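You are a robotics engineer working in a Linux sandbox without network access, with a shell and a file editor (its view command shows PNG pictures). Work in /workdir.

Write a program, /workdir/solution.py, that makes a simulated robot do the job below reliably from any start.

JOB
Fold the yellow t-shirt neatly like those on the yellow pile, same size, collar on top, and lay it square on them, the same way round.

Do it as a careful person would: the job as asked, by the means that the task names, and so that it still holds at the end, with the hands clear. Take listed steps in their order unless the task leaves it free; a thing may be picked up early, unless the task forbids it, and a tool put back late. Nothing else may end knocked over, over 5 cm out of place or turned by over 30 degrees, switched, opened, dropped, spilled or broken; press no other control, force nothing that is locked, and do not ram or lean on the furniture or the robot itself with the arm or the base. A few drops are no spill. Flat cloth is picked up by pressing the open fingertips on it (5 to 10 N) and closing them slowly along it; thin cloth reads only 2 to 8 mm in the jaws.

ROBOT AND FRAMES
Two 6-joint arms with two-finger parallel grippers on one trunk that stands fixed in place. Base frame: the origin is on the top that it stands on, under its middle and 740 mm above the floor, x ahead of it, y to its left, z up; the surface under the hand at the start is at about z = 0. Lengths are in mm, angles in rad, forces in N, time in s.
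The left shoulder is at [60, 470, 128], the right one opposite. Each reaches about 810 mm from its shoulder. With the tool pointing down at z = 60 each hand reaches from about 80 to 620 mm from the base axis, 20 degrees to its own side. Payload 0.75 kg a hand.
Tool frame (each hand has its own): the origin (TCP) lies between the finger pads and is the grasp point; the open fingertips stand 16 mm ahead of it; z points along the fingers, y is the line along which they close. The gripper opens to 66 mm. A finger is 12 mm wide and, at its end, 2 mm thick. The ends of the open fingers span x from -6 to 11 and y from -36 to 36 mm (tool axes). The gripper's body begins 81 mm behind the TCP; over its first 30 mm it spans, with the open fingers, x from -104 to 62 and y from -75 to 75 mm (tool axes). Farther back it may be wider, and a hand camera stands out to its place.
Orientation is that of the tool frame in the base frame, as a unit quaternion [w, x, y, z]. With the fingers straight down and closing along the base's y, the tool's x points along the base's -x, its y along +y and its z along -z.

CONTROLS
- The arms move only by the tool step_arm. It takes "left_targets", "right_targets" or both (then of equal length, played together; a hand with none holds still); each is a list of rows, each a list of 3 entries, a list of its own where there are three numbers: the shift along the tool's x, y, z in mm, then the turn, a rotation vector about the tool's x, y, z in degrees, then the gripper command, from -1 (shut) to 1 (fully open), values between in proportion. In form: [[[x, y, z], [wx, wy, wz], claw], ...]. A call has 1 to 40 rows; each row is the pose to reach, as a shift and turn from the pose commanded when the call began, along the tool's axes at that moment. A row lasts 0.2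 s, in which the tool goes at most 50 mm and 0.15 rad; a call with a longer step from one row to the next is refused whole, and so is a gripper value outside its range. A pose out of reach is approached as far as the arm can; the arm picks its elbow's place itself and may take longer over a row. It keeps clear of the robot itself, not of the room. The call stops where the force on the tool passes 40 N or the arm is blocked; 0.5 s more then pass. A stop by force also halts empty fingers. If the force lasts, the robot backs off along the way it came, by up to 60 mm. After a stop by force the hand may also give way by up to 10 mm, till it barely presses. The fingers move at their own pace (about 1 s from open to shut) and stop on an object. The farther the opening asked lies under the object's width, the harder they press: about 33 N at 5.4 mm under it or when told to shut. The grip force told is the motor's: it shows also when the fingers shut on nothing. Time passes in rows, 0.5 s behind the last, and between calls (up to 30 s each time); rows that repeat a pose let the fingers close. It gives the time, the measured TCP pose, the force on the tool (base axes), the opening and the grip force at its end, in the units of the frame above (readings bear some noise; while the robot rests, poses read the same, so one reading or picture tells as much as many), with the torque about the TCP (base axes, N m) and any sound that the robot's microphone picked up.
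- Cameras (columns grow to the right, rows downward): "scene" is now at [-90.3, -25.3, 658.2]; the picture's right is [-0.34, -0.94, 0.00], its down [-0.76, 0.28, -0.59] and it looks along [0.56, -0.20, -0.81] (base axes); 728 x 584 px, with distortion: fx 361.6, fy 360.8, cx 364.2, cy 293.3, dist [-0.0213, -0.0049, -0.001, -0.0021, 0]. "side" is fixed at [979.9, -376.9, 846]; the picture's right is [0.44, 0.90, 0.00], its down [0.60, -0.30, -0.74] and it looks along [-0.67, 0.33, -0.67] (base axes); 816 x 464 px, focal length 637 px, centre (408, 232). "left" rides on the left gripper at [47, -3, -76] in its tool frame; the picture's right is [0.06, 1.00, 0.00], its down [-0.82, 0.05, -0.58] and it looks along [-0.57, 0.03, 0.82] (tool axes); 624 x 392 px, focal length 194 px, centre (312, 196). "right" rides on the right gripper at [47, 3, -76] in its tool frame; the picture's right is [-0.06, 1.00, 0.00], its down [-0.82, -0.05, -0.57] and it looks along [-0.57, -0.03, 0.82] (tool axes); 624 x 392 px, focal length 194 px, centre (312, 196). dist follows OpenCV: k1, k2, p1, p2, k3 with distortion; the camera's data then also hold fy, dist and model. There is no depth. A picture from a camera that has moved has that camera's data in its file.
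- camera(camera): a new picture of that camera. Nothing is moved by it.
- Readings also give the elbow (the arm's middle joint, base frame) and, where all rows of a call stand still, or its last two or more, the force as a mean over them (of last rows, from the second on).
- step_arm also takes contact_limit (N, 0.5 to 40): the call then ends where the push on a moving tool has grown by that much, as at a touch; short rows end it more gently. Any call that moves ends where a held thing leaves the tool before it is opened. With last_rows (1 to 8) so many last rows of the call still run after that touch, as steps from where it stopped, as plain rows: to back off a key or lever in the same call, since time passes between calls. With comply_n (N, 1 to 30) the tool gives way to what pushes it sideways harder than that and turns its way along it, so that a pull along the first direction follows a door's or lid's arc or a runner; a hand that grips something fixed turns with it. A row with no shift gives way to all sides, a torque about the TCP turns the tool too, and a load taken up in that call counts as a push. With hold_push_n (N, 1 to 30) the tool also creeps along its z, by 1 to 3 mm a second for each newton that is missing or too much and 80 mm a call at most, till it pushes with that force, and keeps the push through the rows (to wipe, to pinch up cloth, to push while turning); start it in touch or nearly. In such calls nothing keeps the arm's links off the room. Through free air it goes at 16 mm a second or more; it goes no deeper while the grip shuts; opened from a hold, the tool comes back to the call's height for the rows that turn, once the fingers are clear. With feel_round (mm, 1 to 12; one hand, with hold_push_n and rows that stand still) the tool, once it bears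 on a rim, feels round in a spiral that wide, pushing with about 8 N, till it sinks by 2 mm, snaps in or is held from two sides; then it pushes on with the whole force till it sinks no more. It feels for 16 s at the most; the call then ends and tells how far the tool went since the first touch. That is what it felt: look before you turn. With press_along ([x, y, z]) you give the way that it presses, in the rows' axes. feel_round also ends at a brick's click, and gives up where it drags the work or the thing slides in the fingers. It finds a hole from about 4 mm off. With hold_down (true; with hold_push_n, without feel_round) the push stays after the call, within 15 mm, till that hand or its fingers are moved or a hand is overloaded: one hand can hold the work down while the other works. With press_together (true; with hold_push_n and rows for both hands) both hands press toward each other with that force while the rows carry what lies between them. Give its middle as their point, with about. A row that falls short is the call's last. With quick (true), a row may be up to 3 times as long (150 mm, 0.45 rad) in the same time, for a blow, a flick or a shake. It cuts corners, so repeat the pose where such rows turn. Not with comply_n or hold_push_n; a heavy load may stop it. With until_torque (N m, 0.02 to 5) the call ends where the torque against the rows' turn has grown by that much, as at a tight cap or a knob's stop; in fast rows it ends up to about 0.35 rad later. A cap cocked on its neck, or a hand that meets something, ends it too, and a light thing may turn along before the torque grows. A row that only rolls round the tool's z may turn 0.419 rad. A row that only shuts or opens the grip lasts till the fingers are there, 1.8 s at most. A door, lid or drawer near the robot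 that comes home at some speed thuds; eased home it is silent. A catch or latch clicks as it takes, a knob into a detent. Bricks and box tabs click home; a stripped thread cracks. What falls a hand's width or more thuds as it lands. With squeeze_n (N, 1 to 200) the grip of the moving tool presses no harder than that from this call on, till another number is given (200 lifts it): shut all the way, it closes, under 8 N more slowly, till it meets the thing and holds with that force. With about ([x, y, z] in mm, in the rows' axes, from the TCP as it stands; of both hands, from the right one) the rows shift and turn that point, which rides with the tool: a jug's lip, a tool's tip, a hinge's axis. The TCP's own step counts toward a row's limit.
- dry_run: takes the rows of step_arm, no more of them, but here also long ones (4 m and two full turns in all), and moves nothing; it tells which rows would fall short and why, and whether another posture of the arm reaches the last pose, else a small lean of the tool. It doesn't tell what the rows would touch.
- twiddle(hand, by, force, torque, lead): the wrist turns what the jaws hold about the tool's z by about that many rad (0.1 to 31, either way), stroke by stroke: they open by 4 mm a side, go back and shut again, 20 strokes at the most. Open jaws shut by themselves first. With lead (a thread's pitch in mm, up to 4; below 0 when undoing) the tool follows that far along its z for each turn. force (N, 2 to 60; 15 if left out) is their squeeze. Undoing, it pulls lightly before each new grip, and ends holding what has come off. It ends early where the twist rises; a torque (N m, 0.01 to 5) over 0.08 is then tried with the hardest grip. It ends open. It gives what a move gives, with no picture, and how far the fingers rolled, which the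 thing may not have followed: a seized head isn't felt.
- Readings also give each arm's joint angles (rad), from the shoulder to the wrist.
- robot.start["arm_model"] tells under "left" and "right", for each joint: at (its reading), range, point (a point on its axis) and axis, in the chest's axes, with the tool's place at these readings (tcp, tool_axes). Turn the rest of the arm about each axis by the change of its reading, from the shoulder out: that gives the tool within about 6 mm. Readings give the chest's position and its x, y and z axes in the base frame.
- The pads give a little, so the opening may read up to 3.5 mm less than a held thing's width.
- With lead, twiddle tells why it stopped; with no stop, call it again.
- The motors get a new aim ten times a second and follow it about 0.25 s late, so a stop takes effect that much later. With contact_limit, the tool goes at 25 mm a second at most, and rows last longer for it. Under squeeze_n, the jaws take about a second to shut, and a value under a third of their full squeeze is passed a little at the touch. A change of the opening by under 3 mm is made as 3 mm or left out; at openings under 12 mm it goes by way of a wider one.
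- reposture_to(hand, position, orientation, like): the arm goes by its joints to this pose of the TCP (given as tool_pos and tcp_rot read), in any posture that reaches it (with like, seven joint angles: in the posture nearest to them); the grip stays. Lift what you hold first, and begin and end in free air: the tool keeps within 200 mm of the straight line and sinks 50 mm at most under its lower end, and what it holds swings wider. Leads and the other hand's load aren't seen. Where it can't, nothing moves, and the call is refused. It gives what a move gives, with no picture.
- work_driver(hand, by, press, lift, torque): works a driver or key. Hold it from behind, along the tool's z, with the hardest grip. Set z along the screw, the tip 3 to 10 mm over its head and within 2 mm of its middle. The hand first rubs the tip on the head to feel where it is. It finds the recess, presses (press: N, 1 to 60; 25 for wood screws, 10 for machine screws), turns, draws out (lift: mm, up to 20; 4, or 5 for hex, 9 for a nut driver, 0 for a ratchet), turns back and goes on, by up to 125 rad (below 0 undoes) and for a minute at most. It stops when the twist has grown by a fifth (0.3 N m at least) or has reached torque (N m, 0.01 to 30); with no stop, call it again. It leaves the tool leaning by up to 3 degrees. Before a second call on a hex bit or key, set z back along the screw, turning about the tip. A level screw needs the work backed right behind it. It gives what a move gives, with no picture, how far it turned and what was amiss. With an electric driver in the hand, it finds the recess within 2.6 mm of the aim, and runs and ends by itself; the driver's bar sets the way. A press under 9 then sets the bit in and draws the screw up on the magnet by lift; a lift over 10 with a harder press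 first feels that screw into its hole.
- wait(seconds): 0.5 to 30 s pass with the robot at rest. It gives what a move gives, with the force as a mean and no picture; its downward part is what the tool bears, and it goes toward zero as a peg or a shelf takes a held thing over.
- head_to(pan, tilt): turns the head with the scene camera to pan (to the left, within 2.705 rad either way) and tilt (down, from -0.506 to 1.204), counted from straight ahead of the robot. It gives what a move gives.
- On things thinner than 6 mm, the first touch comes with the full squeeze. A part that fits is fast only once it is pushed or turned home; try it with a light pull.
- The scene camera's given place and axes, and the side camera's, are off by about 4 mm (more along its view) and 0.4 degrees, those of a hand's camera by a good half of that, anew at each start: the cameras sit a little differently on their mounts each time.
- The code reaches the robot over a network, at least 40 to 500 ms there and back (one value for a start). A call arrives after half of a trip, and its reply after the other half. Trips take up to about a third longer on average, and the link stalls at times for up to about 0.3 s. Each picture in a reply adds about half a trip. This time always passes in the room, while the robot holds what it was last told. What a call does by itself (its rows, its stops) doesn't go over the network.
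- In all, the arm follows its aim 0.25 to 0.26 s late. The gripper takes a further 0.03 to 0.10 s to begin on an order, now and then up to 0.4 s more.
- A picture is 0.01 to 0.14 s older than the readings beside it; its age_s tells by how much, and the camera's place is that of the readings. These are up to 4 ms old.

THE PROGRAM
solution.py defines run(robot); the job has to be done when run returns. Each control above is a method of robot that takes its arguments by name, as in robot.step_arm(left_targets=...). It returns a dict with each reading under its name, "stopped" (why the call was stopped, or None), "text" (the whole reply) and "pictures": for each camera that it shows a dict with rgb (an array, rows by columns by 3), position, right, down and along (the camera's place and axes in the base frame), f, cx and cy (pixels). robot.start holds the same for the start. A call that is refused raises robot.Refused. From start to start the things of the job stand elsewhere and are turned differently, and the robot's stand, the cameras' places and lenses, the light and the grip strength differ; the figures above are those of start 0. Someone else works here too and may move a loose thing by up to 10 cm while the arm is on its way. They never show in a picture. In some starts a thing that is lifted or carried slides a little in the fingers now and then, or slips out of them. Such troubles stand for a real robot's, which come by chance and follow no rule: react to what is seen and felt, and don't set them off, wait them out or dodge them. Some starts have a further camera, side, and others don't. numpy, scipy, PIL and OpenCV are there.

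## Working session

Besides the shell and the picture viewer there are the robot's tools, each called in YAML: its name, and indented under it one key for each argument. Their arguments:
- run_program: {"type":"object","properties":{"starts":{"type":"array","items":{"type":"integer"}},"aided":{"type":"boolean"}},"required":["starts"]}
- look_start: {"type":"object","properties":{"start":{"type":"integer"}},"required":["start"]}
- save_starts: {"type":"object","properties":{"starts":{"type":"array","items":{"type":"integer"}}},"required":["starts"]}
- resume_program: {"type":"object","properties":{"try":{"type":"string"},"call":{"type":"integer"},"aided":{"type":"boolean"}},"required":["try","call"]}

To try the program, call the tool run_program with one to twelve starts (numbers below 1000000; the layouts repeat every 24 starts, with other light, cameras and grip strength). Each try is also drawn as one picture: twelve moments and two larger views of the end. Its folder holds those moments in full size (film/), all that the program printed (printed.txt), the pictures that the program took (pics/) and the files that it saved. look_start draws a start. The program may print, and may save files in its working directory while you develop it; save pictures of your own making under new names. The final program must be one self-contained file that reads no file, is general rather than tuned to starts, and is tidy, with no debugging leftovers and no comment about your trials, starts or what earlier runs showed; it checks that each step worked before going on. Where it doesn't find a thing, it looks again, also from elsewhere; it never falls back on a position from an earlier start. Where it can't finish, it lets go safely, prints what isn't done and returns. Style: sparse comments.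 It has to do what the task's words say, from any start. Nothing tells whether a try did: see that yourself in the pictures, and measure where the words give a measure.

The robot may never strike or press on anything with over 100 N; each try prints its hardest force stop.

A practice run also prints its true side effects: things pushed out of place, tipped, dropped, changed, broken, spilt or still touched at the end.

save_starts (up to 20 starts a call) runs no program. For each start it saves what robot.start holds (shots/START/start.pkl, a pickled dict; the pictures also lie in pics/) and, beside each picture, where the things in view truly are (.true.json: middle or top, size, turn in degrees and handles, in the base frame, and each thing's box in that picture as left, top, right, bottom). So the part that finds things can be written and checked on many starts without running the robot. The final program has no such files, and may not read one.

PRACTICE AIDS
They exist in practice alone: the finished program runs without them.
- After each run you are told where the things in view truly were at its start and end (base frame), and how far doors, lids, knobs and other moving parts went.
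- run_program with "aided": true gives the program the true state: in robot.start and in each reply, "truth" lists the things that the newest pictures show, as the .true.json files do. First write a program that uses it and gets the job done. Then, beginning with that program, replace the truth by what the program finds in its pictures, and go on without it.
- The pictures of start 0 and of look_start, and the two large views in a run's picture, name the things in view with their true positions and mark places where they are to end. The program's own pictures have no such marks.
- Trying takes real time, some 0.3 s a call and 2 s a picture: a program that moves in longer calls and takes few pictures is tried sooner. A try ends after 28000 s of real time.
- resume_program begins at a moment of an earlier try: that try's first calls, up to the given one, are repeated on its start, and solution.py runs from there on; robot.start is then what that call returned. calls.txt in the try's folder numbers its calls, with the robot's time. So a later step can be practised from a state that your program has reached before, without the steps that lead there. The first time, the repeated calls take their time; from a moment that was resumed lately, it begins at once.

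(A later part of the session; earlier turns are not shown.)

View /workdir/tmp/b.png

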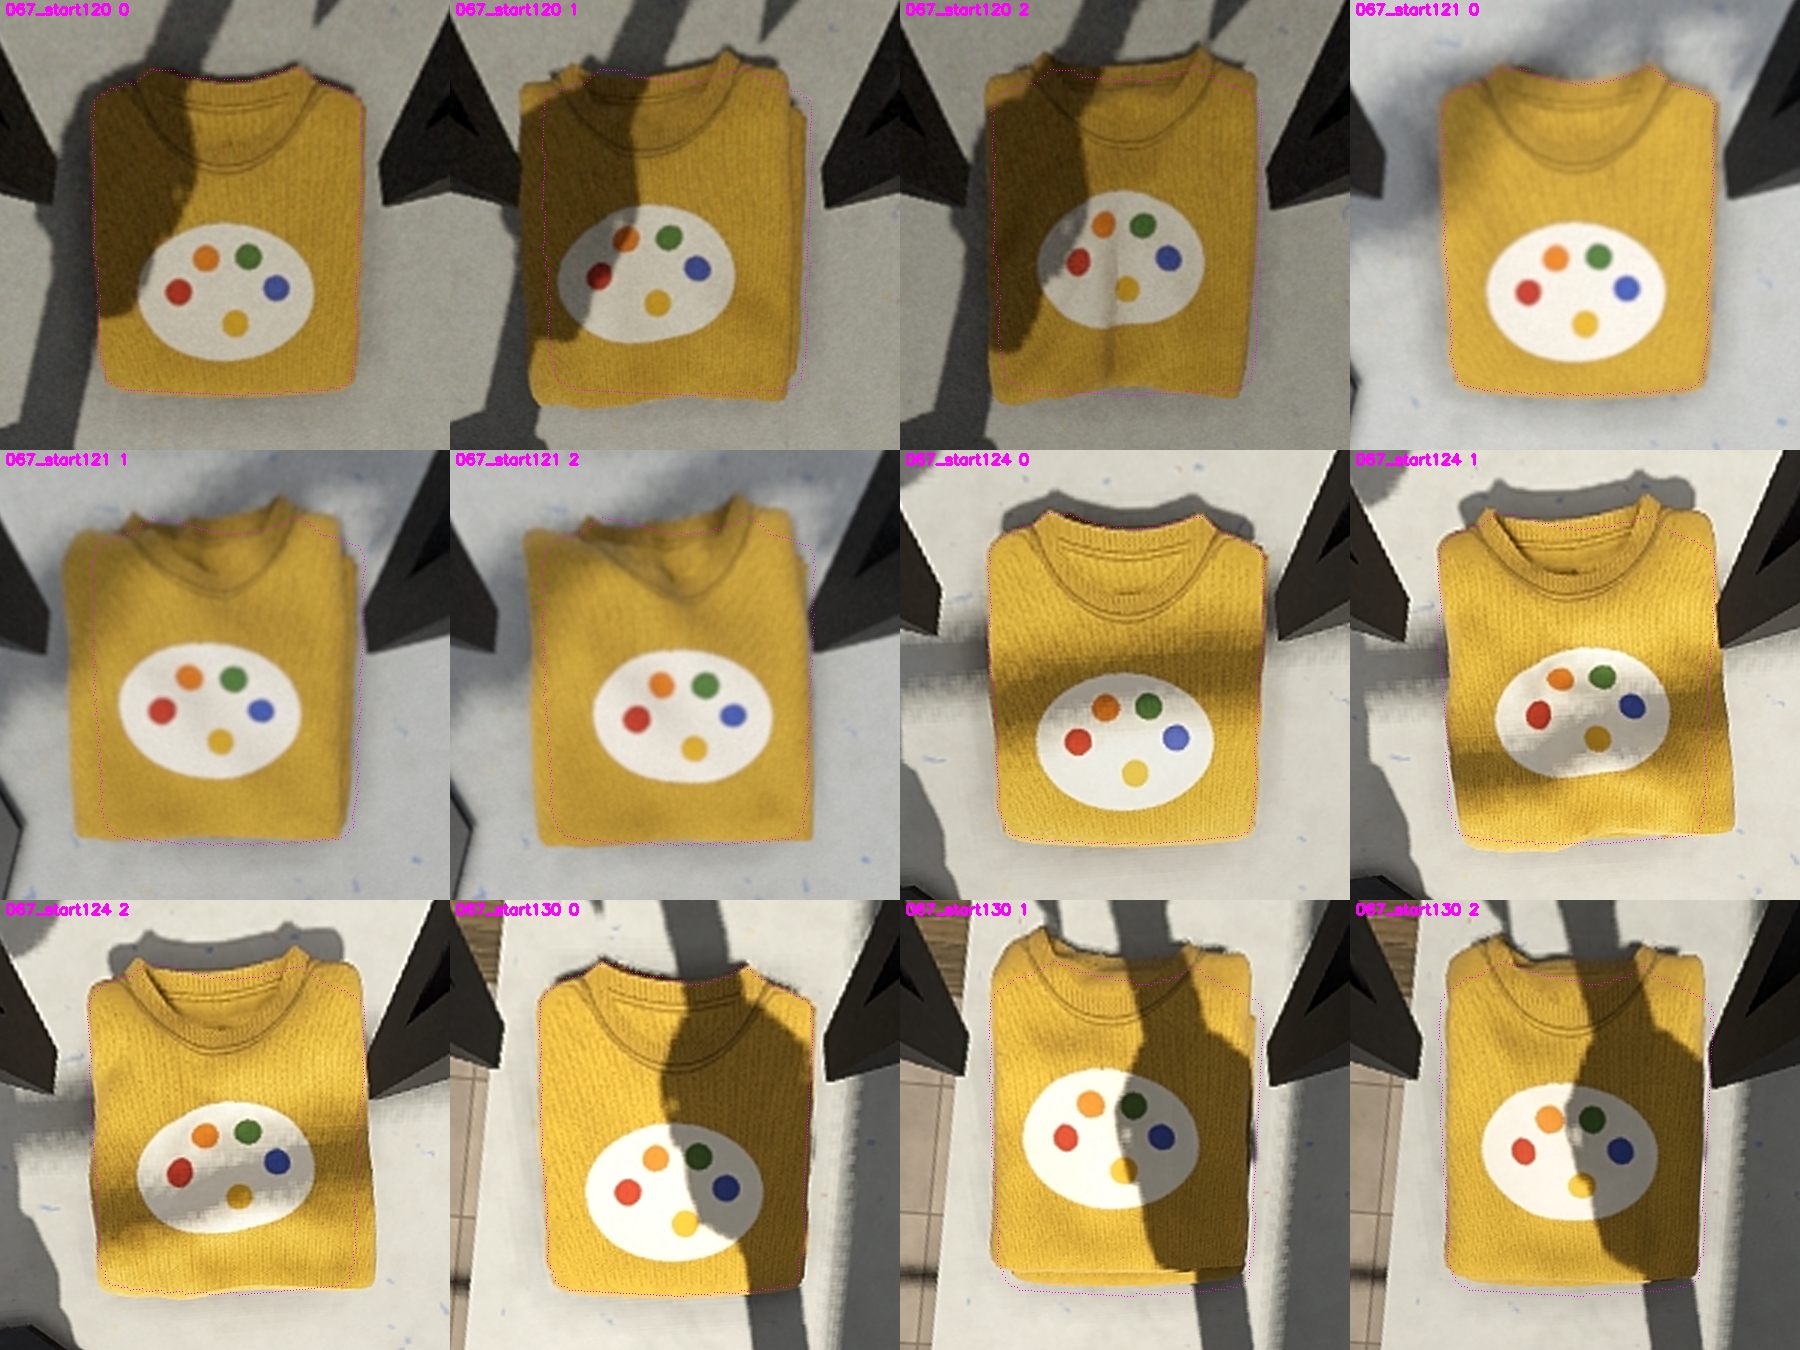

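```bash
cd /workdir; sed -n 1,430p solution.py
```

```text
"""Folds the yellow t-shirt like those on the yellow pile and lays it square on them."""
import contextlib
import re

import cv2
import numpy as np
from scipy import ndimage, optimize
from scipy.spatial.transform import Rotation

SIDE = {'left': 1, 'right': -1}
DOWN = np.diag([-1.0, 1.0, -1.0])
TIP = 16.0
UPPER_ARM, FOREARM, HAND = 305.94, 300.0, 216.0
REACH, WRIST_BEND = 570.0, 119.0


class Trouble(Exception):
    """A step did not work."""


def unit(degrees):
    return np.array([np.cos(np.radians(degrees)), np.sin(np.radians(degrees))])


def heading(vector):
    return float(np.degrees(np.arctan2(vector[1], vector[0])))


def at(xy, z):
    return np.array([xy[0], xy[1], z], float)


def turn(axis, degrees):
    return Rotation.from_rotvec(np.asarray(axis) / np.linalg.norm(axis) * degrees, degrees=True).as_matrix()


def facing(yaw=0.0, pitch=0.0, roll=0.0):
    """Fingers down, then tips swung ahead by pitch and left by roll, all turned by yaw."""
    return Rotation.from_euler('ZXY', [yaw, roll, -pitch], degrees=True).as_matrix() @ DOWN


def shoulder(hand):
    return np.array([60.0, 470.0 * SIDE[hand], 128.0])


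def wrist(hand, tip, rot):
    return tip - HAND * rot[:, 2] - shoulder(hand)


def arm_angles(arm):
    """Waist, shoulder and elbow angles for a wrist at this offset from the shoulder."""
    elbow = np.arccos(np.clip((arm @ arm - UPPER_ARM ** 2 - FOREARM ** 2) / (2 * UPPER_ARM * FOREARM), -1, 1))
    inner = np.arctan2(FOREARM * np.sin(elbow), UPPER_ARM + FOREARM * np.cos(elbow))
    return np.array([np.arctan2(arm[1], arm[0]), np.arctan2(np.hypot(*arm[:2]), arm[2]) - inner, elbow])


def forearm(angles):
    upper = Rotation.from_euler('ZY', angles[:2]).as_matrix()
    lower = Rotation.from_euler('ZY', [angles[0], angles[1] + angles[2]]).as_matrix()
    return UPPER_ARM * upper[:, 2] + FOREARM * lower[:, 2], lower


def bent(hand, tip, rot, degrees):
    """The pose after the six joints have turned further by so much."""
    angles = arm_angles(wrist(hand, tip, rot))
    angles = np.r_[angles, Rotation.from_matrix(forearm(angles)[1].T @ rot).as_euler('ZYZ')] + np.radians(degrees)
    arm, lower = forearm(angles[:3])
    rot = lower @ Rotation.from_euler('ZYZ', angles[3:]).as_matrix()
    return shoulder(hand) + arm + HAND * rot[:, 2], rot


def leaned(hand, tip, rot):
    """The orientation nearest to rot in which arm and wrist reach tip."""
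    for _ in range(60):
        arm = wrist(hand, tip, rot)
        along = forearm(arm_angles(arm))[1][:, 2]
        over = np.linalg.norm(arm) - REACH
        if over > 0:
            rot = turn(np.cross(rot[:, 2], arm), min(1.2, 0.3 * over + 0.03)) @ rot
        elif along @ rot[:, 2] < np.cos(np.radians(WRIST_BEND)):
            rot = turn(np.cross(rot[:, 2], along), 0.5) @ rot
        else:
            break
    return rot


class Arms:
    """Moves the fingertips through base-frame waypoints (tip, orientation, opening)."""

    def __init__(self, robot):
        self.robot = robot
        self.reply = robot.start
        self.aim, self.sent, self.sense = {}, {}, {}
        self.offsets = {hand: np.zeros(6) for hand in SIDE}
        for hand in SIDE:
            self.adopt(hand, self.opening(hand))

    def adopt(self, hand, opening):
        self.sent[hand] = self.reading(hand)
        self.aim[hand] = (*self.pose(hand), opening)
        self.sense[hand] = np.zeros(3)

    def correct(self, hand, offsets):
        self.aim[hand] = (*bent(hand, *self.aim[hand][:2], offsets - self.offsets[hand]), self.aim[hand][2])
        self.offsets[hand] = offsets

    def reading(self, hand):
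        rot = Rotation.from_quat(np.roll(self.reply[hand + '_tcp_rot'], -1)).as_matrix()
        return np.array(self.reply[hand + '_tool_pos']) + TIP * rot[:, 2], rot

    def pose(self, hand):
        return bent(hand, *self.reading(hand), self.offsets[hand])

    def tip(self, hand):
        return self.pose(hand)[0]

    def push(self, hand):
        return self.reply[hand + '_contact_force'][2]

    def force(self, hand):
        return np.linalg.norm(self.reply[hand + '_contact_force'])

    def opening(self, hand):
        return self.reply[hand + '_opening']

    def picture(self, hand):
        camera = self.robot.camera(camera=hand)['pictures'][hand]
        (read_tip, read_rot), (tip, rot) = self.reading(hand), self.pose(hand)
        change = rot @ read_rot.T
        return {**camera, 'position': tip + change @ (camera['position'] - read_tip),
                **{axis: change @ camera[axis] for axis in ('right', 'down', 'along')}}

    def lead(self, hand, tip, rot):
        """The pose to command so that the soft joints, which trail their motion, come to this one."""
        arm = wrist(hand, tip, rot)
        angles = arm_angles(arm)
        change = angles - arm_angles(wrist(hand, *self.aim[hand][:2]))
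        sense = self.sense[hand] = np.clip(self.sense[hand] + np.clip(change / 0.012, -1, 1), -1, 1)
        load = (np.hypot(*arm[:2]) / 550) ** 2
        ahead = sense * [0.2, 0.45 + 0.7 * load, 0.45] - [0, 0.15 + 0.7 * load, 0]
        return bent(hand, tip, rot, np.r_[ahead, 0, 0, 0] - self.offsets[hand])

    def sample(self, ways, speed, rows):
        path, legs = {hand: [] for hand in ways}, []
        here = {hand: self.aim[hand] for hand in ways}
        for leg, points in enumerate(zip(*ways.values())):
            there = {hand: [old if new is None else new for old, new in zip(here[hand], point)]
                     for hand, point in zip(ways, points)}
            spin = {hand: Rotation.from_matrix(here[hand][1].T @ there[hand][1]).as_rotvec() for hand in ways}
            count = max(rows, *(int(np.ceil(max(np.linalg.norm(there[hand][0] - here[hand][0]) / (0.2 * speed),
                                                np.linalg.norm(spin[hand]) / 0.125))) for hand in ways))
            for hand in ways:
                (tip0, rot0, gap0), (tip1, _, gap1) = here[hand], there[hand]
                for part in np.arange(1, count + 1) / count:
                    tip = tip0 + part * (tip1 - tip0)
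                    rot = rot0 @ Rotation.from_rotvec(part * spin[hand]).as_matrix()
                    path[hand].append((tip, leaned(hand, tip, rot), gap0 + part * (gap1 - gap0)))
            here = there
            legs += [leg] * count
        return path, legs

    def move(self, ways, speed=150.0, rows=1, resume=True):
        """None in a waypoint keeps that entry; each leg takes at least so many rows."""
        path, legs = self.sample(ways, speed, rows)
        for first in range(0, len(legs), 40):
            why = self.play({hand: [self.row(hand, aim, start) for aim in path[hand][first:first + 40]]
                             for hand, start in list(self.sent.items()) if hand in ways})
            if not why:
                continue
            for hand in SIDE if self.reply['stopped'] else ways:
                self.adopt(hand, self.aim[hand][2])
            # Joint friction reads as force, so a stop in free air gets one slower try.
            row = re.search(r'row (\d+).*force', why)
            if not (resume and row and all(self.tip(hand)[2] > 45 for hand in ways)):
                raise Trouble(f'a move ended early ({why})')
            leg = legs[min(first + int(row[1]), len(legs)) - 1]
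            return self.move({hand: way[leg:] for hand, way in ways.items()}, speed / 3, rows, False)

    def row(self, hand, aim, start):
        tip0, rot0 = start
        tip, rot = self.sent[hand] = self.lead(hand, *aim[:2])
        self.aim[hand] = aim
        return [(rot0.T @ (tip - tip0 - TIP * (rot - rot0)[:, 2])).tolist(),
                Rotation.from_matrix(rot0.T @ rot).as_rotvec(degrees=True).tolist(),
                float(np.clip(aim[2] / 33 - 1, -1, 1))]

    def play(self, targets):
        """Runs the rows and tells why they ended early, if they did."""
        steps = np.concatenate([np.diff([[[0] * 3] * 2] + [row[:2] for row in rows], axis=0)
                                for rows in targets.values()])
        options = {'quick': True} if (np.linalg.norm(steps, axis=2) > [49.5, 8.5]).any() else {}
        try:
            self.reply = self.robot.step_arm(**{hand + '_targets': rows for hand, rows in targets.items()}, **options)
        except self.robot.Refused as refusal:
            return str(refusal)
        return self.reply['stopped'] or next((key for key in self.reply if 'out of reach' in key), None)


CELL = 2.0
DOTS_SLANT = 2.3
PILE_PRINT = 39.0
LOOSEST = np.array([30.0, 30.0, 25.0, 12.0, 12.0, 12.0])
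GRID = np.stack(np.meshgrid(np.arange(-40, 760, CELL), np.arange(-900, 900, CELL), indexing='ij'), -1)

# Half the outline of a flat t-shirt: distance from the hem, distance from the middle line.
HALF_OUTLINE = np.array([[0, 0], [0, 165], [264, 166], [252, 204], [342, 257], [391, 171], [424, 95], [434, 68],
                         [447, 55], [435, 30], [432, 0]], float)


class Frame:
    """A place and a heading on the table."""

    def __init__(self, origin, yaw):
        self.origin, self.yaw = np.array(origin, float), float(yaw)
        self.axes = np.array([unit(yaw), unit(yaw + 90)])

    def __call__(self, along, across=0.0):
        return self.origin + np.array([along, across]) @ self.axes

    def local(self, points):
        return (points - self.origin) @ self.axes.T

    def moved(self, along, across=0.0, spin=0.0):
        return Frame(self(along, across), self.yaw + spin)

    def toward(self, other, part):
        return Frame(self.origin + part * (other.origin - self.origin), self.yaw + part * (other.yaw - self.yaw))


def project(camera, points):
    rays = points - np.asarray(camera['position'])
    depth = np.maximum(rays @ np.asarray(camera['along']), 1.0)
    x, y = rays @ np.asarray(camera['right']) / depth, rays @ np.asarray(camera['down']) / depth
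    k1, k2, p1, p2, k3 = camera.get('dist', np.zeros(5))
    r = np.minimum(x * x + y * y, 3.0)
    gain = 1 + k1 * r + k2 * r ** 2 + k3 * r ** 3
    x, y = x * gain + 2 * p1 * x * y + p2 * (r + 2 * x * x), y * gain + p1 * (r + 2 * y * y) + 2 * p2 * x * y
    return np.stack([camera['cx'] + camera['f'] * x, camera['cy'] + camera.get('fy', camera['f']) * y], -1) - 0.5


def top_view(camera, height):
    """Red, green and blue of the grid's cells, laid at this height."""
    pixels = project(camera, np.dstack([GRID, np.full(GRID.shape[:2], height)])).astype(np.float32)
    smooth = cv2.GaussianBlur(np.asarray(camera['rgb'], np.float32), (0, 0), 0.6)
    return cv2.split(cv2.remap(smooth, pixels, None, cv2.INTER_LINEAR))


def is_yellow(red, green, blue):
    return ndimage.binary_opening(np.minimum(red, green) - blue > 0.32 * (red + 8))


def yellow_map(camera, height):
    return is_yellow(*top_view(camera, height))


def edge_distance(cells):
    """A function that tells how far points lie outside these cells."""
    outside = ndimage.distance_transform_edt(~cells) - ndimage.distance_transform_edt(cells) + cells - 0.5
    return lambda points: CELL * ndimage.map_coordinates(outside, ((points - GRID[0, 0]) / CELL).T, order=1,
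                                                         mode='nearest')


class Patch:
    """One piece of yellow cloth as seen from above."""

    def __init__(self, cells):
        self.cells = ndimage.binary_fill_holes(cells)
        self.points = GRID[self.cells]
        self.area = len(self.points) * CELL ** 2
        self.middle = self.points.mean(0)
        self.edge = GRID[self.cells & ~ndimage.binary_erosion(self.cells)]
        holes, count = ndimage.label(ndimage.binary_fill_holes(self.cells & ~cells))
        motif = max((GRID[holes == k + 1] for k in range(count)), key=len, default=[])
        self.motif_area = len(motif) * CELL ** 2
        self.motif = motif.mean(0) if self.motif_area > 3000 else None

    def box(self, yaw, spread=25):
        """The tightest rectangle turned about like yaw: its centred frame and its length and width."""
        best = None
        for angle in yaw + np.arange(-spread, spread + 0.1, 0.5):
            frame = Frame(self.middle, angle)
            low, high = np.percentile(frame.local(self.points[::3]), [2, 98], axis=0)
            if best is None or np.prod(high - low) < best[0]:
                best = np.prod(high - low), Frame(frame(*(low + high) / 2), angle), (high - low) / 0.96
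        return best[1:]


def patches(camera, height):
    """The yellow pieces in view, largest first; pieces that touch are parted at their neck."""
    cells = yellow_map(camera, height)
    parts, count = ndimage.label(ndimage.binary_fill_holes(cells))
    found = []
    for k in np.flatnonzero(np.bincount(parts.ravel())[1:] * CELL ** 2 > 15000) + 1:
        depth = ndimage.distance_transform_edt(parts == k) * CELL
        cores, count = ndimage.label(depth > 65)
        if count > 1:
            owner = cores[tuple(ndimage.distance_transform_edt(cores == 0, return_indices=True)[1])]
            found += [Patch(cells & (parts == k) & (owner == j + 1)) for j in range(count)]
        else:
            found.append(Patch(cells & (parts == k)))
    return sorted(found, key=lambda patch: -patch.area)


def outline_points():
    half = np.concatenate([np.linspace(a, b, int(np.linalg.norm(b - a) / 8) + 1, endpoint=False)
                           for a, b in zip(HALF_OUTLINE, HALF_OUTLINE[1:])])
    return np.vstack([half, half * [1, -1]])


def fit_outline(model, cells, guesses):
    """The frame that lays the model's points on the cells' edge, and the share of them that match."""
    def misfit(pose):
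        return distance(pose[:2] + model @ Frame(pose[:2], pose[2]).axes)

    distance = edge_distance(cells)
    fits = [optimize.least_squares(misfit, [*guess.origin, guess.yaw], loss='soft_l1', f_scale=3.0,
                                   x_scale=[4, 4, 1], max_nfev=40) for guess in guesses]
    best = min(fits, key=lambda fit: fit.cost)
    return Frame(best.x[:2], (best.x[2] + 180) % 360 - 180), float(np.mean(np.abs(best.fun) < 10))


def fit_shirt(patch):
    """The frame at the middle of the hem, and the share of the outline that matches a flat shirt."""
    return fit_outline(outline_points(), patch.cells, [Frame(patch.middle, yaw).moved(-230) for yaw in (-30, 0, 30)])


def fit_pushed(patch, frame, cells):
    """Where the patch's frame has gone, from the edges that a hand at its left side leaves in view."""
    edge = frame.local(patch.edge)
    inside = ndimage.binary_erosion(patch.cells, iterations=10)
    return fit_outline(edge[edge[:, 1] < -0.4 * edge[:, 0]], ndimage.binary_fill_holes(cells | inside), [frame])[0]


def fit_folded(patch, yaw):
    """The frame at the middle of the cross fold, from that fold's edge and the print on the chest."""
    box, _ = patch.box(yaw)
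    frame = Frame(patch.motif, box.yaw if abs(box.yaw - yaw) < 15 else yaw)
    for _ in range(2):
        edge = frame.local(patch.edge)
        edge = edge[(edge[:, 0] < -40) & (edge[:, 1] > max(-140, edge[:, 1].min() + 35))
                    & (edge[:, 1] < min(140, edge[:, 1].max() - 35))]
        if len(edge) < 30:
            raise Trouble('the cross fold does not show')
        slope, offset = np.polyfit(edge[:, 1], edge[:, 0], 1)
        frame = frame.moved(0, 0, -np.degrees(np.arctan(slope)))
    return frame.moved(offset)


def fit_print(camera, height, middle):
    """The frame of the print on the chest; its red and blue dots lie across the shirt."""
    near = np.linalg.norm(GRID - middle, axis=2) < 46
    red, green, blue = (channel[near] + 8 for channel in top_view(camera, height))
    dots = []
    for score in (red + 0.5 * blue - 1.5 * green) / red, (blue - np.maximum(red, green)) / blue:
        close = np.linalg.norm(GRID[near] - GRID[near][score.argmax()], axis=1) < 14
        dots.append(np.average(GRID[near][close], 0, np.maximum(score[close] - 0.5 * score.max(), 1e-9)))
    return Frame(middle, heading((dots[0] - dots[1]) @ [[0, -1], [1, 0]]) - DOTS_SLANT)


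def edge_rays(camera):
    """Lines of sight from a hand camera to the cloth's edges, but for those against fingers and arms."""
    red, green, blue = cv2.split(cv2.GaussianBlur(np.asarray(camera['rgb'], np.float32), (0, 0), 0.8))
    cloth = is_yellow(red, green, blue)
    bright = ndimage.minimum_filter(red, 7) > 0.55 * ndimage.maximum_filter(red, 7)
    rows, columns = np.nonzero(cloth & ~ndimage.binary_erosion(cloth, border_value=1) & bright)
    x, y = (columns + 0.5 - camera['cx']) / camera['f'], (rows + 0.5 - camera['cy']) / camera['f']
    rays = np.outer(x, camera['right']) + np.outer(y, camera['down']) + camera['along']
    rays /= np.linalg.norm(rays, axis=1, keepdims=True)
    return rays[((np.abs(x) < 0.24 + 0.3 * y) | (y < 0.15 * np.abs(x) - 0.3)) & (rays[:, 2] < -0.4)]


def locate_hand(camera, tip, rot, distance):
    """The pose in which the hand's camera sees the flat shirt's edges where the scene camera does."""
    def misfit(error):
        change = Rotation.from_rotvec(error[3:], degrees=True)
        eye, lines = tip + error[:3] + change.apply(camera['position'] - tip), change.apply(rays)
        spots = eye[:2] + lines[:, :2] * (3 - eye[2]) / np.minimum(lines[:, 2:], -0.05)
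        return (distance(spots) - 0.5) * -rays[:, 2]

    rays, error = edge_rays(camera), np.zeros(6)
    if len(rays) < 250:
        return None
    rays = rays[np.abs(misfit(error)) < 45]
    for scale in (12, 4, 1.5):
        error = optimize.least_squares(lambda guess: np.r_[misfit(guess), 0.3 * guess], error, loss='cauchy',
                                       f_scale=scale, bounds=(-LOOSEST, LOOSEST), max_nfev=30).x
    if np.sum(np.abs(misfit(error)) < 2.5) < max(250, 0.7 * len(rays)):
        return None
    return tip + error[:3], Rotation.from_rotvec(error[3:], degrees=True).as_matrix() @ rot


def fit_offsets(sightings):
    """Joint offsets and the scene camera's error that turn each (hand, read pose) into its seen pose."""
    def split(values):
        return dict(zip(SIDE, values[2:].reshape(2, 9) * ([1.5] * 3 + [3.0] * 6))), at(6 * values[:2], 0)

    def misfit(values):
        arms, scene = split(values)
        errors = [values]
        for hand, read, (seen_tip, seen_rot) in sightings:
            tip, rot = bent(hand, *read, arms[hand][:6])
            errors += [(tip + rot @ arms[hand][6:] + scene - seen_tip) / 2, (tip - read[0]) / 12,
                       Rotation.from_matrix(rot.T @ seen_rot).as_rotvec(degrees=True) / 0.5]
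        return np.concatenate(errors)

    arms, scene = split(optimize.least_squares(misfit, np.zeros(20), loss='soft_l1', f_scale=1.5).x)
    return {hand: values[:6] for hand, values in arms.items()}, scene


def area_near(cells, place, radius):
    return np.sum(np.linalg.norm(GRID[cells] - place, axis=1) < radius) * CELL ** 2


def cloth_moved(before, now, near):
    """Whether yellow shows round this place where there was none; arms can only hide it."""
    known = ndimage.binary_dilation(ndimage.binary_fill_holes(yellow_map(before, 10)), iterations=3)
    return area_near(yellow_map(now, 10) & ~known, near, 330) > 700


def pile_moved(before, now, pile):
    """Whether the pile's near left corner, which a shirt hanging at its right leaves in view, has changed."""
    changed = ndimage.binary_opening(yellow_map(before, PILE_PRINT) ^ yellow_map(now, PILE_PRINT))
    return area_near(changed, pile(-95, 62), 55) > 600


HEAD_POSES = [(0.15, 1.0), (0.5, 0.95), (-0.2, 0.95), (0.15, 0.8)]
BASE_RADIUS = 110.0
PILE_SIZE = np.array([229.0, 189.0])
PILE_TOP = 42.0
PRINT_TO_MIDDLE = 44.0
```

```bash
cd /workdir; sed -n 431,860p solution.py
```

```text
CROSS_FOLD = 210.0
HEM_GRIP = 140.0
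SIDE_FOLD = 91.0
BENCH_YAW = 70.0
PINCH_GAP = 54.0
THICKNESS = 24.0
FINGER_LENGTH = 92.0
HAND_CAMERA = np.array([47.0, 0.0, -92.0])

# Hand poses over the flat shirt: along, across, height, yaw, pitch, roll.
SIGHTINGS = [(210, 122, 150, -90, 10, 0), (110, 45, 120, -15, -15, -50), (170, 90, 160, 75, -20, 0)]
# Paths of a side fold: how far the fold line is taken outward, its height, and the hands' tilt.
FIRST_SIDE = [(-75, 135, 5), (-140, 168, 10), (-100, 135, 15), (-55, 100, 20), (-15, 55, 20), (35, 12, 20)]
SECOND_SIDE = [(-90, 137, 5), (-182, 160, 15), (-168, 134, 25), (-130, 100, 30), (-77, 56, 32), (-22, 18, 32)]
# The arc onto the pile: offset and height as shares of the hanging width, and the hand's tilt.
LAYING = [(-1.18, 1.4, 0), (-1.02, 0.94, -5), (-0.57, 0.61, -5), (-0.11, 0.28, 0)]
# The hand's way out from under the laid shirt's left edge: along, across, height, least skew, opening.
SWEEP = [(0, -75, 31, 25, 44), (-8, -47, 31, 25, 44), (-50, -36, 31, 25, 44), (0, -37, 31, 25, 44),
         (70, -45, 31, 25, 44), (70, -45, 16, 25, 0), (70, -25, 16, 19, 0), (70, -25, 31, 19, 44),
         (105, 43, 31, 25, 44)]
# Shift and turn against the drag of that sweep.
SWEEP_ALLOWANCE = np.array([-7.5, -0.3, 2.2])


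class Job:
    def __init__(self, robot):
        self.robot = robot
        self.arms = Arms(robot)
        self.head = self.view = self.pile = self.pile_edge = None
        self.view_error = self.print_offset = self.print_area = self.shortfall = None
        self.camera_shift = np.zeros(3)
        self.laid = False

    def picture(self, head=None):
        if head not in (None, self.head):
            self.robot.head_to(pan=head[0], tilt=head[1])
            self.head = head
        camera = self.robot.camera(camera='scene')['pictures']['scene']
        return {**camera, 'position': camera['position'] + self.camera_shift}

    def find_pile(self, camera):
        for patch in patches(camera, PILE_PRINT):
            if patch.motif is None or not 26000 < patch.area < 56000:
                continue
            if self.pile is None or np.linalg.norm(patch.middle - self.pile.origin) < 140:
                self.pile = fit_print(camera, PILE_PRINT, patch.motif).moved(PRINT_TO_MIDDLE)
                self.pile_edge = patch.points[:, 1].min()
                return True
        return False

    def look(self, height, thickness):
        """Finds the pile anew and gives the shirt, whose edges lie at height and whose print at thickness."""
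        for head in HEAD_POSES:
            self.view = self.picture(head)
            if not self.find_pile(self.view):
                continue
            for patch in patches(self.view, height):
                if np.linalg.norm(patch.middle - self.pile.origin) > 130 and patch.motif is not None:
                    eye = self.view['position']
                    patch.motif += (eye[:2] - patch.motif) * (thickness - height) / (eye[2] - height)
                    return patch
        raise Trouble('the shirt or the pile was not found')

    def park(self, hands=SIDE):
        ways = {}
        for hand in hands:
            tip, rest = self.arms.aim[hand][0], np.array([290, 300 * SIDE[hand], 290])
            ways[hand] = [(at(tip, max(110, tip[2])), None, None), (at((tip + rest) / 2, max(220, tip[2])), None, None),
                          (rest, facing(), 36)]
        self.arms.move(ways, 200)

    def hover(self, grips, gap, height=22):
        """Brings the hands just over their spots and makes sure that the cloth is still there."""
        self.arms.move({hand: [(at(spot, height + 65), rot, gap), (at(spot, height), rot, gap)]
                        for hand, (spot, rot) in grips.items()}, 180)
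        if cloth_moved(self.view, self.picture(), np.mean([spot for spot, _ in grips.values()], axis=0)):
            raise Trouble('the cloth was moved')

    def press(self, grips, force, level=-6.0):
        arms = self.arms
        rest = {hand: arms.push(hand) for hand in grips}
        depth = dict.fromkeys(grips, level)
        todo = list(grips)
        while todo:
            arms.move({hand: [(at(grips[hand][0], depth[hand]), None, None)] for hand in todo}, 50)
            lack = {hand: force + rest[hand] - arms.push(hand) for hand in grips}
            todo = [hand for hand in grips if lack[hand] > 2 and depth[hand] > level - 16]
            for hand in todo:
                depth[hand] -= float(np.clip(1.3 * lack[hand], 3, 10))

    def pinch(self, grips, force, thickness):
        arms = self.arms
        self.hover(grips, PINCH_GAP)
        self.press(grips, force)
        arms.move({hand: [(None, None, 0)] for hand in grips}, rows=2)
        arms.move({hand: [(at(spot, 40), None, 0)] for hand, (spot, _) in grips.items()}, 120)
        if min(map(arms.opening, grips)) < thickness:
            arms.move({hand: [(at(spot, -4), None, 0), (None, None, PINCH_GAP + 8)]
                       for hand, (spot, _) in grips.items()}, rows=6)
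            raise Trouble('the fingers missed some of the cloth')

    def carry(self, grips, stations, speed=120.0, gap=0):
        """Takes the hands through (frame, height, tilt) stations; grips places them in each."""
        ways = {}
        for frame, height, tilt in stations:
            for hand, (spot, rot) in grips(frame, tilt).items():
                ways.setdefault(hand, []).append((at(spot, height), rot, gap))
        self.arms.move(ways, speed)
        if min(map(self.arms.opening, ways)) < 1:
            raise Trouble('the cloth slipped from the fingers')

    def flat_shirt(self):
        patch = self.look(3, 3)
        shirt, match = fit_shirt(patch)
        if match < 0.6:
            raise Trouble('the shirt does not lie spread out')
        return shirt, patch

    def calibrate(self):
        """Looks at the flat shirt with both hands, to make the arms and the scene camera agree."""
        self.park()
        shirt, patch = self.flat_shirt()
        distance = edge_distance(patch.cells & yellow_map(self.view, 3))
        sightings = []
        for along, across, height, yaw, pitch, roll in SIGHTINGS:
            self.arms.move({hand: [(at(shirt(along, across * side), height),
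                                    facing(shirt.yaw + yaw * side, pitch, roll * side), PINCH_GAP)]
                            for hand, side in SIDE.items()})
            for hand in SIDE:
                seen = locate_hand(self.arms.picture(hand), *self.arms.pose(hand), distance)
                if seen:
                    sightings.append((hand, self.arms.reading(hand), seen))
        self.park()
        if cloth_moved(self.view, self.picture(), patch.middle):
            raise Trouble('the shirt was moved')
        offsets, scene_error = fit_offsets(sightings)
        self.camera_shift -= scene_error
        for hand in SIDE:
            self.arms.correct(hand, offsets[hand])

    def fold_hem(self):
        """Lifts the shirt by its cross fold, turns it and lays it down with the hem half underneath."""
        def grips(frame, tilt=0.0):
            swing = turn(at(frame.axes[1], 0), -tilt)
            return {hand: (frame(0, HEM_GRIP * side), swing @ facing(frame.yaw - 90 * side, 10))
                    for hand, side in SIDE.items()}

        line = self.flat_shirt()[0].moved(CROSS_FOLD)
        bench = Frame((295, np.clip(self.pile_edge - 285, -200, -105)), BENCH_YAW)
        top = bench.moved(245)
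        self.pinch(grips(line), 11, 1.2)
        self.carry(grips, [(Frame((line.origin + top.origin) / 2, line.yaw), 235, 10)])
        self.carry(grips, [(line.toward(top, 0.7), 240, 15), (top, 225, 20)], 150)
        self.carry(grips, [(bench.moved(215), 180, 20), (bench.moved(160), 150, 20), (bench.moved(90), 85, 20)])
        self.carry(grips, [(bench.moved(25), 12, 20)])
        self.carry(grips, [(bench.moved(25), 12, 20)], gap=30)
        self.carry(grips, [(bench, 32, 20), (bench.moved(15), 80, 10)], gap=30)
        self.park()
        if np.percentile(self.measure(0)[1][:, 0], 99.5) > 265:
            raise Trouble('the hem did not go under')

    def measure(self, sides_folded):
        """The frame at the middle of the cross fold, and the cloth's points in it."""
        patch = self.look(10, 10 + 9 * sides_folded)
        fold = fit_folded(patch, BENCH_YAW)
        return fold, fold.local(patch.points)

    def fold_side(self, side, points):
        """Lifts one side by its fold line and lays it down with the flap and sleeve underneath."""
        def grips(frame, tilt=0.0):
            return {'left': (frame(164), facing(frame.yaw, -18, -side * tilt)),
                    'right': (frame(28), facing(frame.yaw, 22, -side * tilt))}

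        def path(*points):
            return [(line.moved(0, side * out), height, tilt) for out, height, tilt in points]

        def under(cloth):
            return np.percentile(side * cloth[:, 1], 99.5) < SIDE_FOLD + 32

        second = side < 0
        fold, cloth = self.measure(second)
        if under(cloth):
            return
        # The second fold makes up for a first one that came out wide.
        excess = np.clip(cloth[cloth[:, 0] < 40, 1].max() - SIDE_FOLD - 6, 0, 7) if second else 0
        line = fold.moved(0, side * (SIDE_FOLD - excess))
        self.pinch(grips(line), 13, 4.0)
        self.carry(grips, path(*points[:2]))
        for point in points[2:]:
            self.carry(grips, path(point), 100)
        end, low, tilt = points[-1]
        self.carry(grips, path((end, low + 2, tilt)), gap=28)
        self.carry(grips, path((end + 30, low + 22, 14), (end + 30, 80, 5)), gap=28)
        self.park()
        if not under(self.measure(1 + second)[1]):
            raise Trouble('a side did not go under')

    def bundle(self):
        patch = self.look(14, THICKNESS)
        box, size = patch.box(fit_print(self.view, THICKNESS, patch.motif).yaw)
        return box, size, patch

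    def slide(self):
        """Slides and turns the folded shirt to where the left hand has room at its left edge."""
        for _ in range(4):
            bundle = self.bundle()[0]
            goal = Frame((315, np.clip(self.pile_edge - 270, -190, -20)), 15)
            if np.linalg.norm(bundle.origin - goal.origin) < 30 and abs(bundle.yaw - goal.yaw) < 10:
                return
            grips = {'right': (bundle.origin, facing(bundle.yaw))}
            self.hover(grips, 62, 35)
            self.press(grips, 9, -1.0)
            level = self.arms.aim['right'][0][2]
            self.arms.move({'right': [(at(goal.origin, level), facing(goal.yaw), None)]}, rows=14)
            self.park(['right'])
        raise Trouble('the shirt did not slide along')

    def scoop(self, way, depth, far_edge):
        """Slips one finger under the shirt and shuts; way stands at the clamp and heads out through the edge."""
        def lower_finger(out, height):
            return at(way(out), height) + 34 * up, rot, 66

        def glide(out, height):
            arms.move({'left': [lower_finger(out, height)]}, 35)
            return (arms.tip('left') - 34 * up)[2]

        arms = self.arms
        rot = facing(way.yaw - 90, 0, -60)
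        up = rot[:, 1] * np.sign(rot[2, 1])
        hold = {'right': (far_edge(0, 30), facing(far_edge.yaw + 90, 25))}
        arms.move({'left': [lower_finger(depth + 25, 110), lower_finger(depth + 22, 14)]}, 180)
        self.hover(hold, 62, 35)
        self.press(hold, 4, 2.0)
        rest = arms.push('left')
        for level in range(-3, -24, -4):
            table = glide(depth + 22, level)
            if table > level + 7 or arms.push('left') > rest + 9:
                break

        # The fingertip has to stay on the table until it is under the edge, but jams if it bears hard.
        level = table - 4
        for out in range(14, -20, -8):
            try:
                lift = glide(depth + out, level) - table
                level += 2 if arms.force('left') > 24 else -np.clip(lift - 0.3, 0, 3)
            except Trouble:
                level += 3
        glide(-4, level + 2)
        arms.move({'left': [(at(way.origin, table + 13), rot, 0)]}, 50, rows=6)
        self.park(['right'])
        if arms.opening('left') < 4.5:
            arms.move({'left': [lower_finger(0, table - 2), lower_finger(depth + 25, table - 2)]}, 60, rows=6)
            raise Trouble('the fingers missed the folded shirt')
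        return table

    def stack(self):
        self.slide()
        patch, pile_print = self.from_above(PILE_PRINT)
        seen, self.print_area = pile_print.moved(PRINT_TO_MIDDLE), patch.motif_area
        self.park(['left'])
        bundle, size, cloth = self.bundle()
        self.view_error = (*self.pile.local(seen.origin), seen.yaw - self.pile.yaw)
        self.print_offset = bundle.local(cloth.motif)
        self.shortfall = (patch.box(seen.yaw)[1] - size).max()
        if np.linalg.norm(seen.origin - self.pile.origin) > 25:
            raise Trouble('the pile was moved')
        skew = np.clip(self.pile.yaw + 5, 25, 36)
        # The fingers go in far enough to catch the right sleeve as well.
        depth = min(max(72, size[1] / 2 - 15) / unit(skew)[0], FINGER_LENGTH)
        inward = depth * unit(skew)
        table = self.scoop(bundle.moved(14 - inward[1] / 2, size[1] / 2 - inward[0], 90 - skew), depth,
                           bundle.moved(0, -size[1] / 2))
        pushed = fit_pushed(cloth, bundle, yellow_map(self.picture(), 14))
        gave = np.array([0, bundle.local(pushed.origin)[1], pushed.yaw - bundle.yaw])
        # The cloth gives way to the fingers about three times as far as its free edges show.
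        allowance = SWEEP_ALLOWANCE - np.clip(3 * gave, [0, -14, -5], [0, 8, 5]) - [0, np.clip(table, -3, 6), 0]
        self.lay(bundle, size[1], skew, np.clip(table, -3, 15), allowance)

    def lay(self, bundle, width, skew, table, allowance):
        """Hangs the shirt from its left side and lays it across the pile, right edge first."""
        def grips(frame, tilt):
            return {'left': (frame.origin, facing(frame.yaw, -skew, -tilt))}

        def arc(end, level):
            return [(end.moved(0, across * drop), level + height * drop, tilt)
                    for across, height, tilt in LAYING] + [(end, level + 16, 65)]

        def approach():
            end = self.place().moved(*allowance).moved(*clamp)
            self.carry(grips, arc(end, top)[:1], 130)
            return end

        start = Frame(self.arms.tip('left')[:2], bundle.yaw)
        clamp = bundle.local(start.origin)
        drop, top = clamp[1] + width / 2, table + PILE_TOP
        self.carry(grips, [(start.moved(0, -30), 55, 40), (start.moved(0, -75), top + 1.4 * drop, 5)], 100)
        if area_near(yellow_map(self.picture(), 2), start(-20, -32), 45) > 600:
            end = start.moved(0, -35)
            self.carry(grips, arc(end, table + 14)[1:], 100)
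            self.smooth(end.moved(0, width - drop), table + 14)
            raise Trouble('the far sleeve hung loose')
        end = approach()
        if pile_moved(self.view, self.picture(), self.pile):
            self.carry(grips, [(Frame((330, self.pile.origin[1] - 320), start.yaw), top + 1.4 * drop, 0)], 130)
            if not any(self.find_pile(self.picture(head)) for head in HEAD_POSES):
                raise Trouble('the pile was not found')
            end = approach()
        self.laid = True
        self.carry(grips, arc(end, top)[1:], 100)
        self.smooth(end.moved(0, width - drop), top)

    def smooth(self, edge, top):
        """Pushes out the left corners, which land curled under, draws the far one taut and leaves past it."""
        def swing(spot, skew):
            base = shoulder('left')[:2] - spot
            past_base = (heading(base) - np.degrees(np.arcsin(min(1, 185 / np.linalg.norm(base)))) + 90) % 360 - 90
            return max(0, edge.yaw + 90 - skew - past_base)

        for along, across, height, skew, gap in SWEEP:
            while along < 0 and swing(edge(along, across), skew) > 25:
                along += 4
            spot = edge(along, across)
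            rot = facing(edge.yaw - swing(spot, skew), -skew, -63)
            with contextlib.suppress(Trouble):
                self.arms.move({'left': [(at(spot, top + height), rot, gap)]}, 70, rows=4)
        self.arms.move({'left': [(at(edge(100, 35), 170), facing(edge.yaw, -15, -35), None)]})

    def ease(self, shirt, goal, extra):
        """Presses lightly on the end of the shirt that lies farther off and draws it toward its place."""
        def lack(along):
            return goal.axes @ (goal(along) - shirt(along) + extra)

        # Cloth follows a pull better than a push.
        end = max((-1, 1), key=lambda end: np.linalg.norm(lack(100 * end)) + 0.3 * end * lack(0)[0])
        pull = np.clip(lack(80 * end) * [1.0, 1.4], [-16, -24], [16, 24])
        spot, rot = self.pile(61 * end - 11, 0.75 * pull[1]), facing(self.pile.yaw, -12)
        self.arms.move({'left': [(at(spot, PILE_TOP + height), rot, 62) for height in (100, 35)]})
        self.press({'left': (spot, rot)}, 5, PILE_TOP + 8)
        tip = at(spot + pull @ goal.axes, self.arms.aim['left'][0][2])
        self.arms.move({'left': [(tip, turn([0, 0, 1], goal.yaw - shirt.yaw) @ rot, None)]}, 30, rows=4)
        self.park(['left'])

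    def square(self):
        """Measures how the shirt lies on the pile and, if need be, eases it over."""
        for tolerance in (12, 14, 15, None):
            patch, motif = self.from_above(PILE_TOP + 13)
            goal = self.place().moved(*self.view_error)
            outline, size = patch.box(goal.yaw)
            top = motif.moved(*-self.print_offset)
            shirt = top.toward(outline, 0.5)
            # A collar that droops over the pile's edge does not show in the outline.
            shirt = shirt.moved(max(0, shirt.local(top.origin)[0]))
            spin = goal.yaw - shirt.yaw
            error = np.abs(goal.local(shirt.origin)).max() + 100 * abs(np.radians(spin))
            corner = min(patch.edge - shoulder('left')[:2], key=np.linalg.norm)
            touches = np.linalg.norm(corner) < BASE_RADIUS + 4
            if tolerance is None or (error < tolerance and not touches):
                break
            away = corner / np.linalg.norm(corner)
            self.ease(shirt, goal, touches * away * max(0, 11 - (goal.origin - shirt.origin) @ away))
        self.park(['left'])
        if error > 25 or (size > PILE_SIZE + 25).any():
            raise Trouble(f'the shirt covers {size[0]:.0f} by {size[1]:.0f} mm and lies up to {error:.0f} mm off')
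        if self.shortfall > 25:
            raise Trouble(f'the shirt is folded {self.shortfall:.0f} mm too small')
        if patch.motif_area < 0.85 * self.print_area:
            raise Trouble('the shirt lies creased')
        edge = outline.local(patch.edge)
        if (np.abs(edge[edge[:, 0] < size[0] / 2]) - size / 2).max() > 15:
            raise Trouble('a part of the shirt sticks out')

    def place(self):
        """Where the shirt is to lie: on the pile, with its corner clear of the left arm's base."""
        base = self.pile.local(shoulder('left')[:2])
        away = np.clip(base, 6 - PILE_SIZE / 2, PILE_SIZE / 2 - 6) - base
        gap = np.linalg.norm(away)
        return self.pile.moved(*away / gap * np.clip(BASE_RADIUS + 12 - gap, 0, 9))

    def from_above(self, height):
        """The pile's outline and topmost print from the hand camera, where thickness does not shift them."""
        rot = facing(self.pile.yaw, -14)
        for eye in (360, 320):
            tip = at(self.pile(-30), eye) - rot @ HAND_CAMERA
            self.arms.move({'left': [(tip + [20, 20, 40], rot, 66), (tip, rot, 66)]})
            camera = self.arms.picture('left')
            for patch in patches(camera, height):
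                if patch.motif is not None and np.linalg.norm(patch.motif - self.pile.origin) < 130:
                    return patch, fit_print(camera, height, patch.motif)
        raise Trouble('no print shows on the pile')

    def let_go(self):
        arms = self.arms
        held = {hand: tip for hand, (tip, _, gap) in arms.aim.items() if gap == 0 and arms.opening(hand) > 1}
        if held:
            arms.move({hand: [(at(tip, min(tip[2], PILE_TOP + 25)), None, 0), (None, None, 50)]
                       for hand, tip in held.items()}, 80, rows=6)
        self.park()

    def attempt(self, step, tries):
        for left in reversed(range(tries)):
            try:
                return step()
            except Trouble:
                with contextlib.suppress(Trouble):
                    self.let_go()
                if not left or self.laid:
                    raise

    def work(self):
        steps = [('finding the shirt', self.calibrate, 3),
                 ('folding the hem under', self.fold_hem, 3),
                 ('folding the left side', lambda: self.fold_side(1, FIRST_SIDE), 3),
                 ('folding the right side', lambda: self.fold_side(-1, SECOND_SIDE), 3),
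                 ('laying the shirt on the pile', self.stack, 3),
                 ('squaring the shirt with the pile', self.square, 1)]
        for index, (_, step, tries) in enumerate(steps):
            try:
                self.attempt(step, tries)
            except Trouble as trouble:
                print(f'Stopped: {trouble}. Not done: {", ".join(name for name, _, _ in steps[index:])}.')
                return
        print('The shirt lies folded on the pile.')


def run(robot):
    Job(robot).work()
```

```bash
cd /workdir/dev; cat ab2.py; python3 - <<'E'
from PIL import Image
for f in ['film.png','film/11_201s.png']:
    print(Image.open('/workdir/runs/067_start130/'+f).size)
E
```

```text
# all from-above pictures of some tries, with the pile's real outline
import sys,glob,pickle
exec(open('m_motion.py').read()+open('m_vision.py').read())
import vis
ims=[]
for d in sorted(sum([glob.glob(f'../runs/{a}') for a in sys.argv[1:]],[])):
    C=[vis.load(p) for p in sorted(glob.glob(d+'/pics/*left.png'))[1:]]; C=[c for c in C if 335<c['position'][2]<385]; a=C[0]
    p=min([p for p in patches(a,39) if p.motif is not None],key=lambda p:np.linalg.norm(p.motif-a['position'][:2])); F=fit_print(a,39,p.motif).moved(44)
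    p=min(patches(a,30),key=lambda p:np.linalg.norm(p.middle-F.origin))
    g=np.arange(150,-150,-1/1.5); U,W=np.meshgrid(g,g,indexing='ij'); XY=F.origin+np.dstack([U,W])@F.axes
    for n,b in enumerate(C):
        z=54. if n else 30.
        im=cv2.remap(b['rgb'],project(b,np.dstack([XY,np.full(U.shape,z)])).astype(np.float32),None,cv2.INTER_CUBIC); k=lambda u,v:(int((150-v)*1.5),int((150-u)*1.5))
        for e in F.local(p.edge): cv2.circle(im,k(*e),0,(255,0,255),1)
        q=min(patches(b,z),key=lambda p:np.linalg.norm(p.middle-F.origin)); B,s=q.box(F.yaw); E=B.local(q.edge)
        print(d[8:],n,'box',s.round(),'extent',(np.ptp(E,axis=0)+2).round(),F.local(B.origin).round(),round(B.yaw-F.yaw,1),'print',F.local(q.motif).round(),round(fit_print(b,z,q.motif).yaw-F.yaw,1))
        cv2.putText(im,d[8:]+f' {n}',(5,14),0,.5,(255,0,255),2); ims.append(im)
vis.sheet(ims,4,'/workdir/tmp/b.png')
(1280, 1000)
(640, 400)
```

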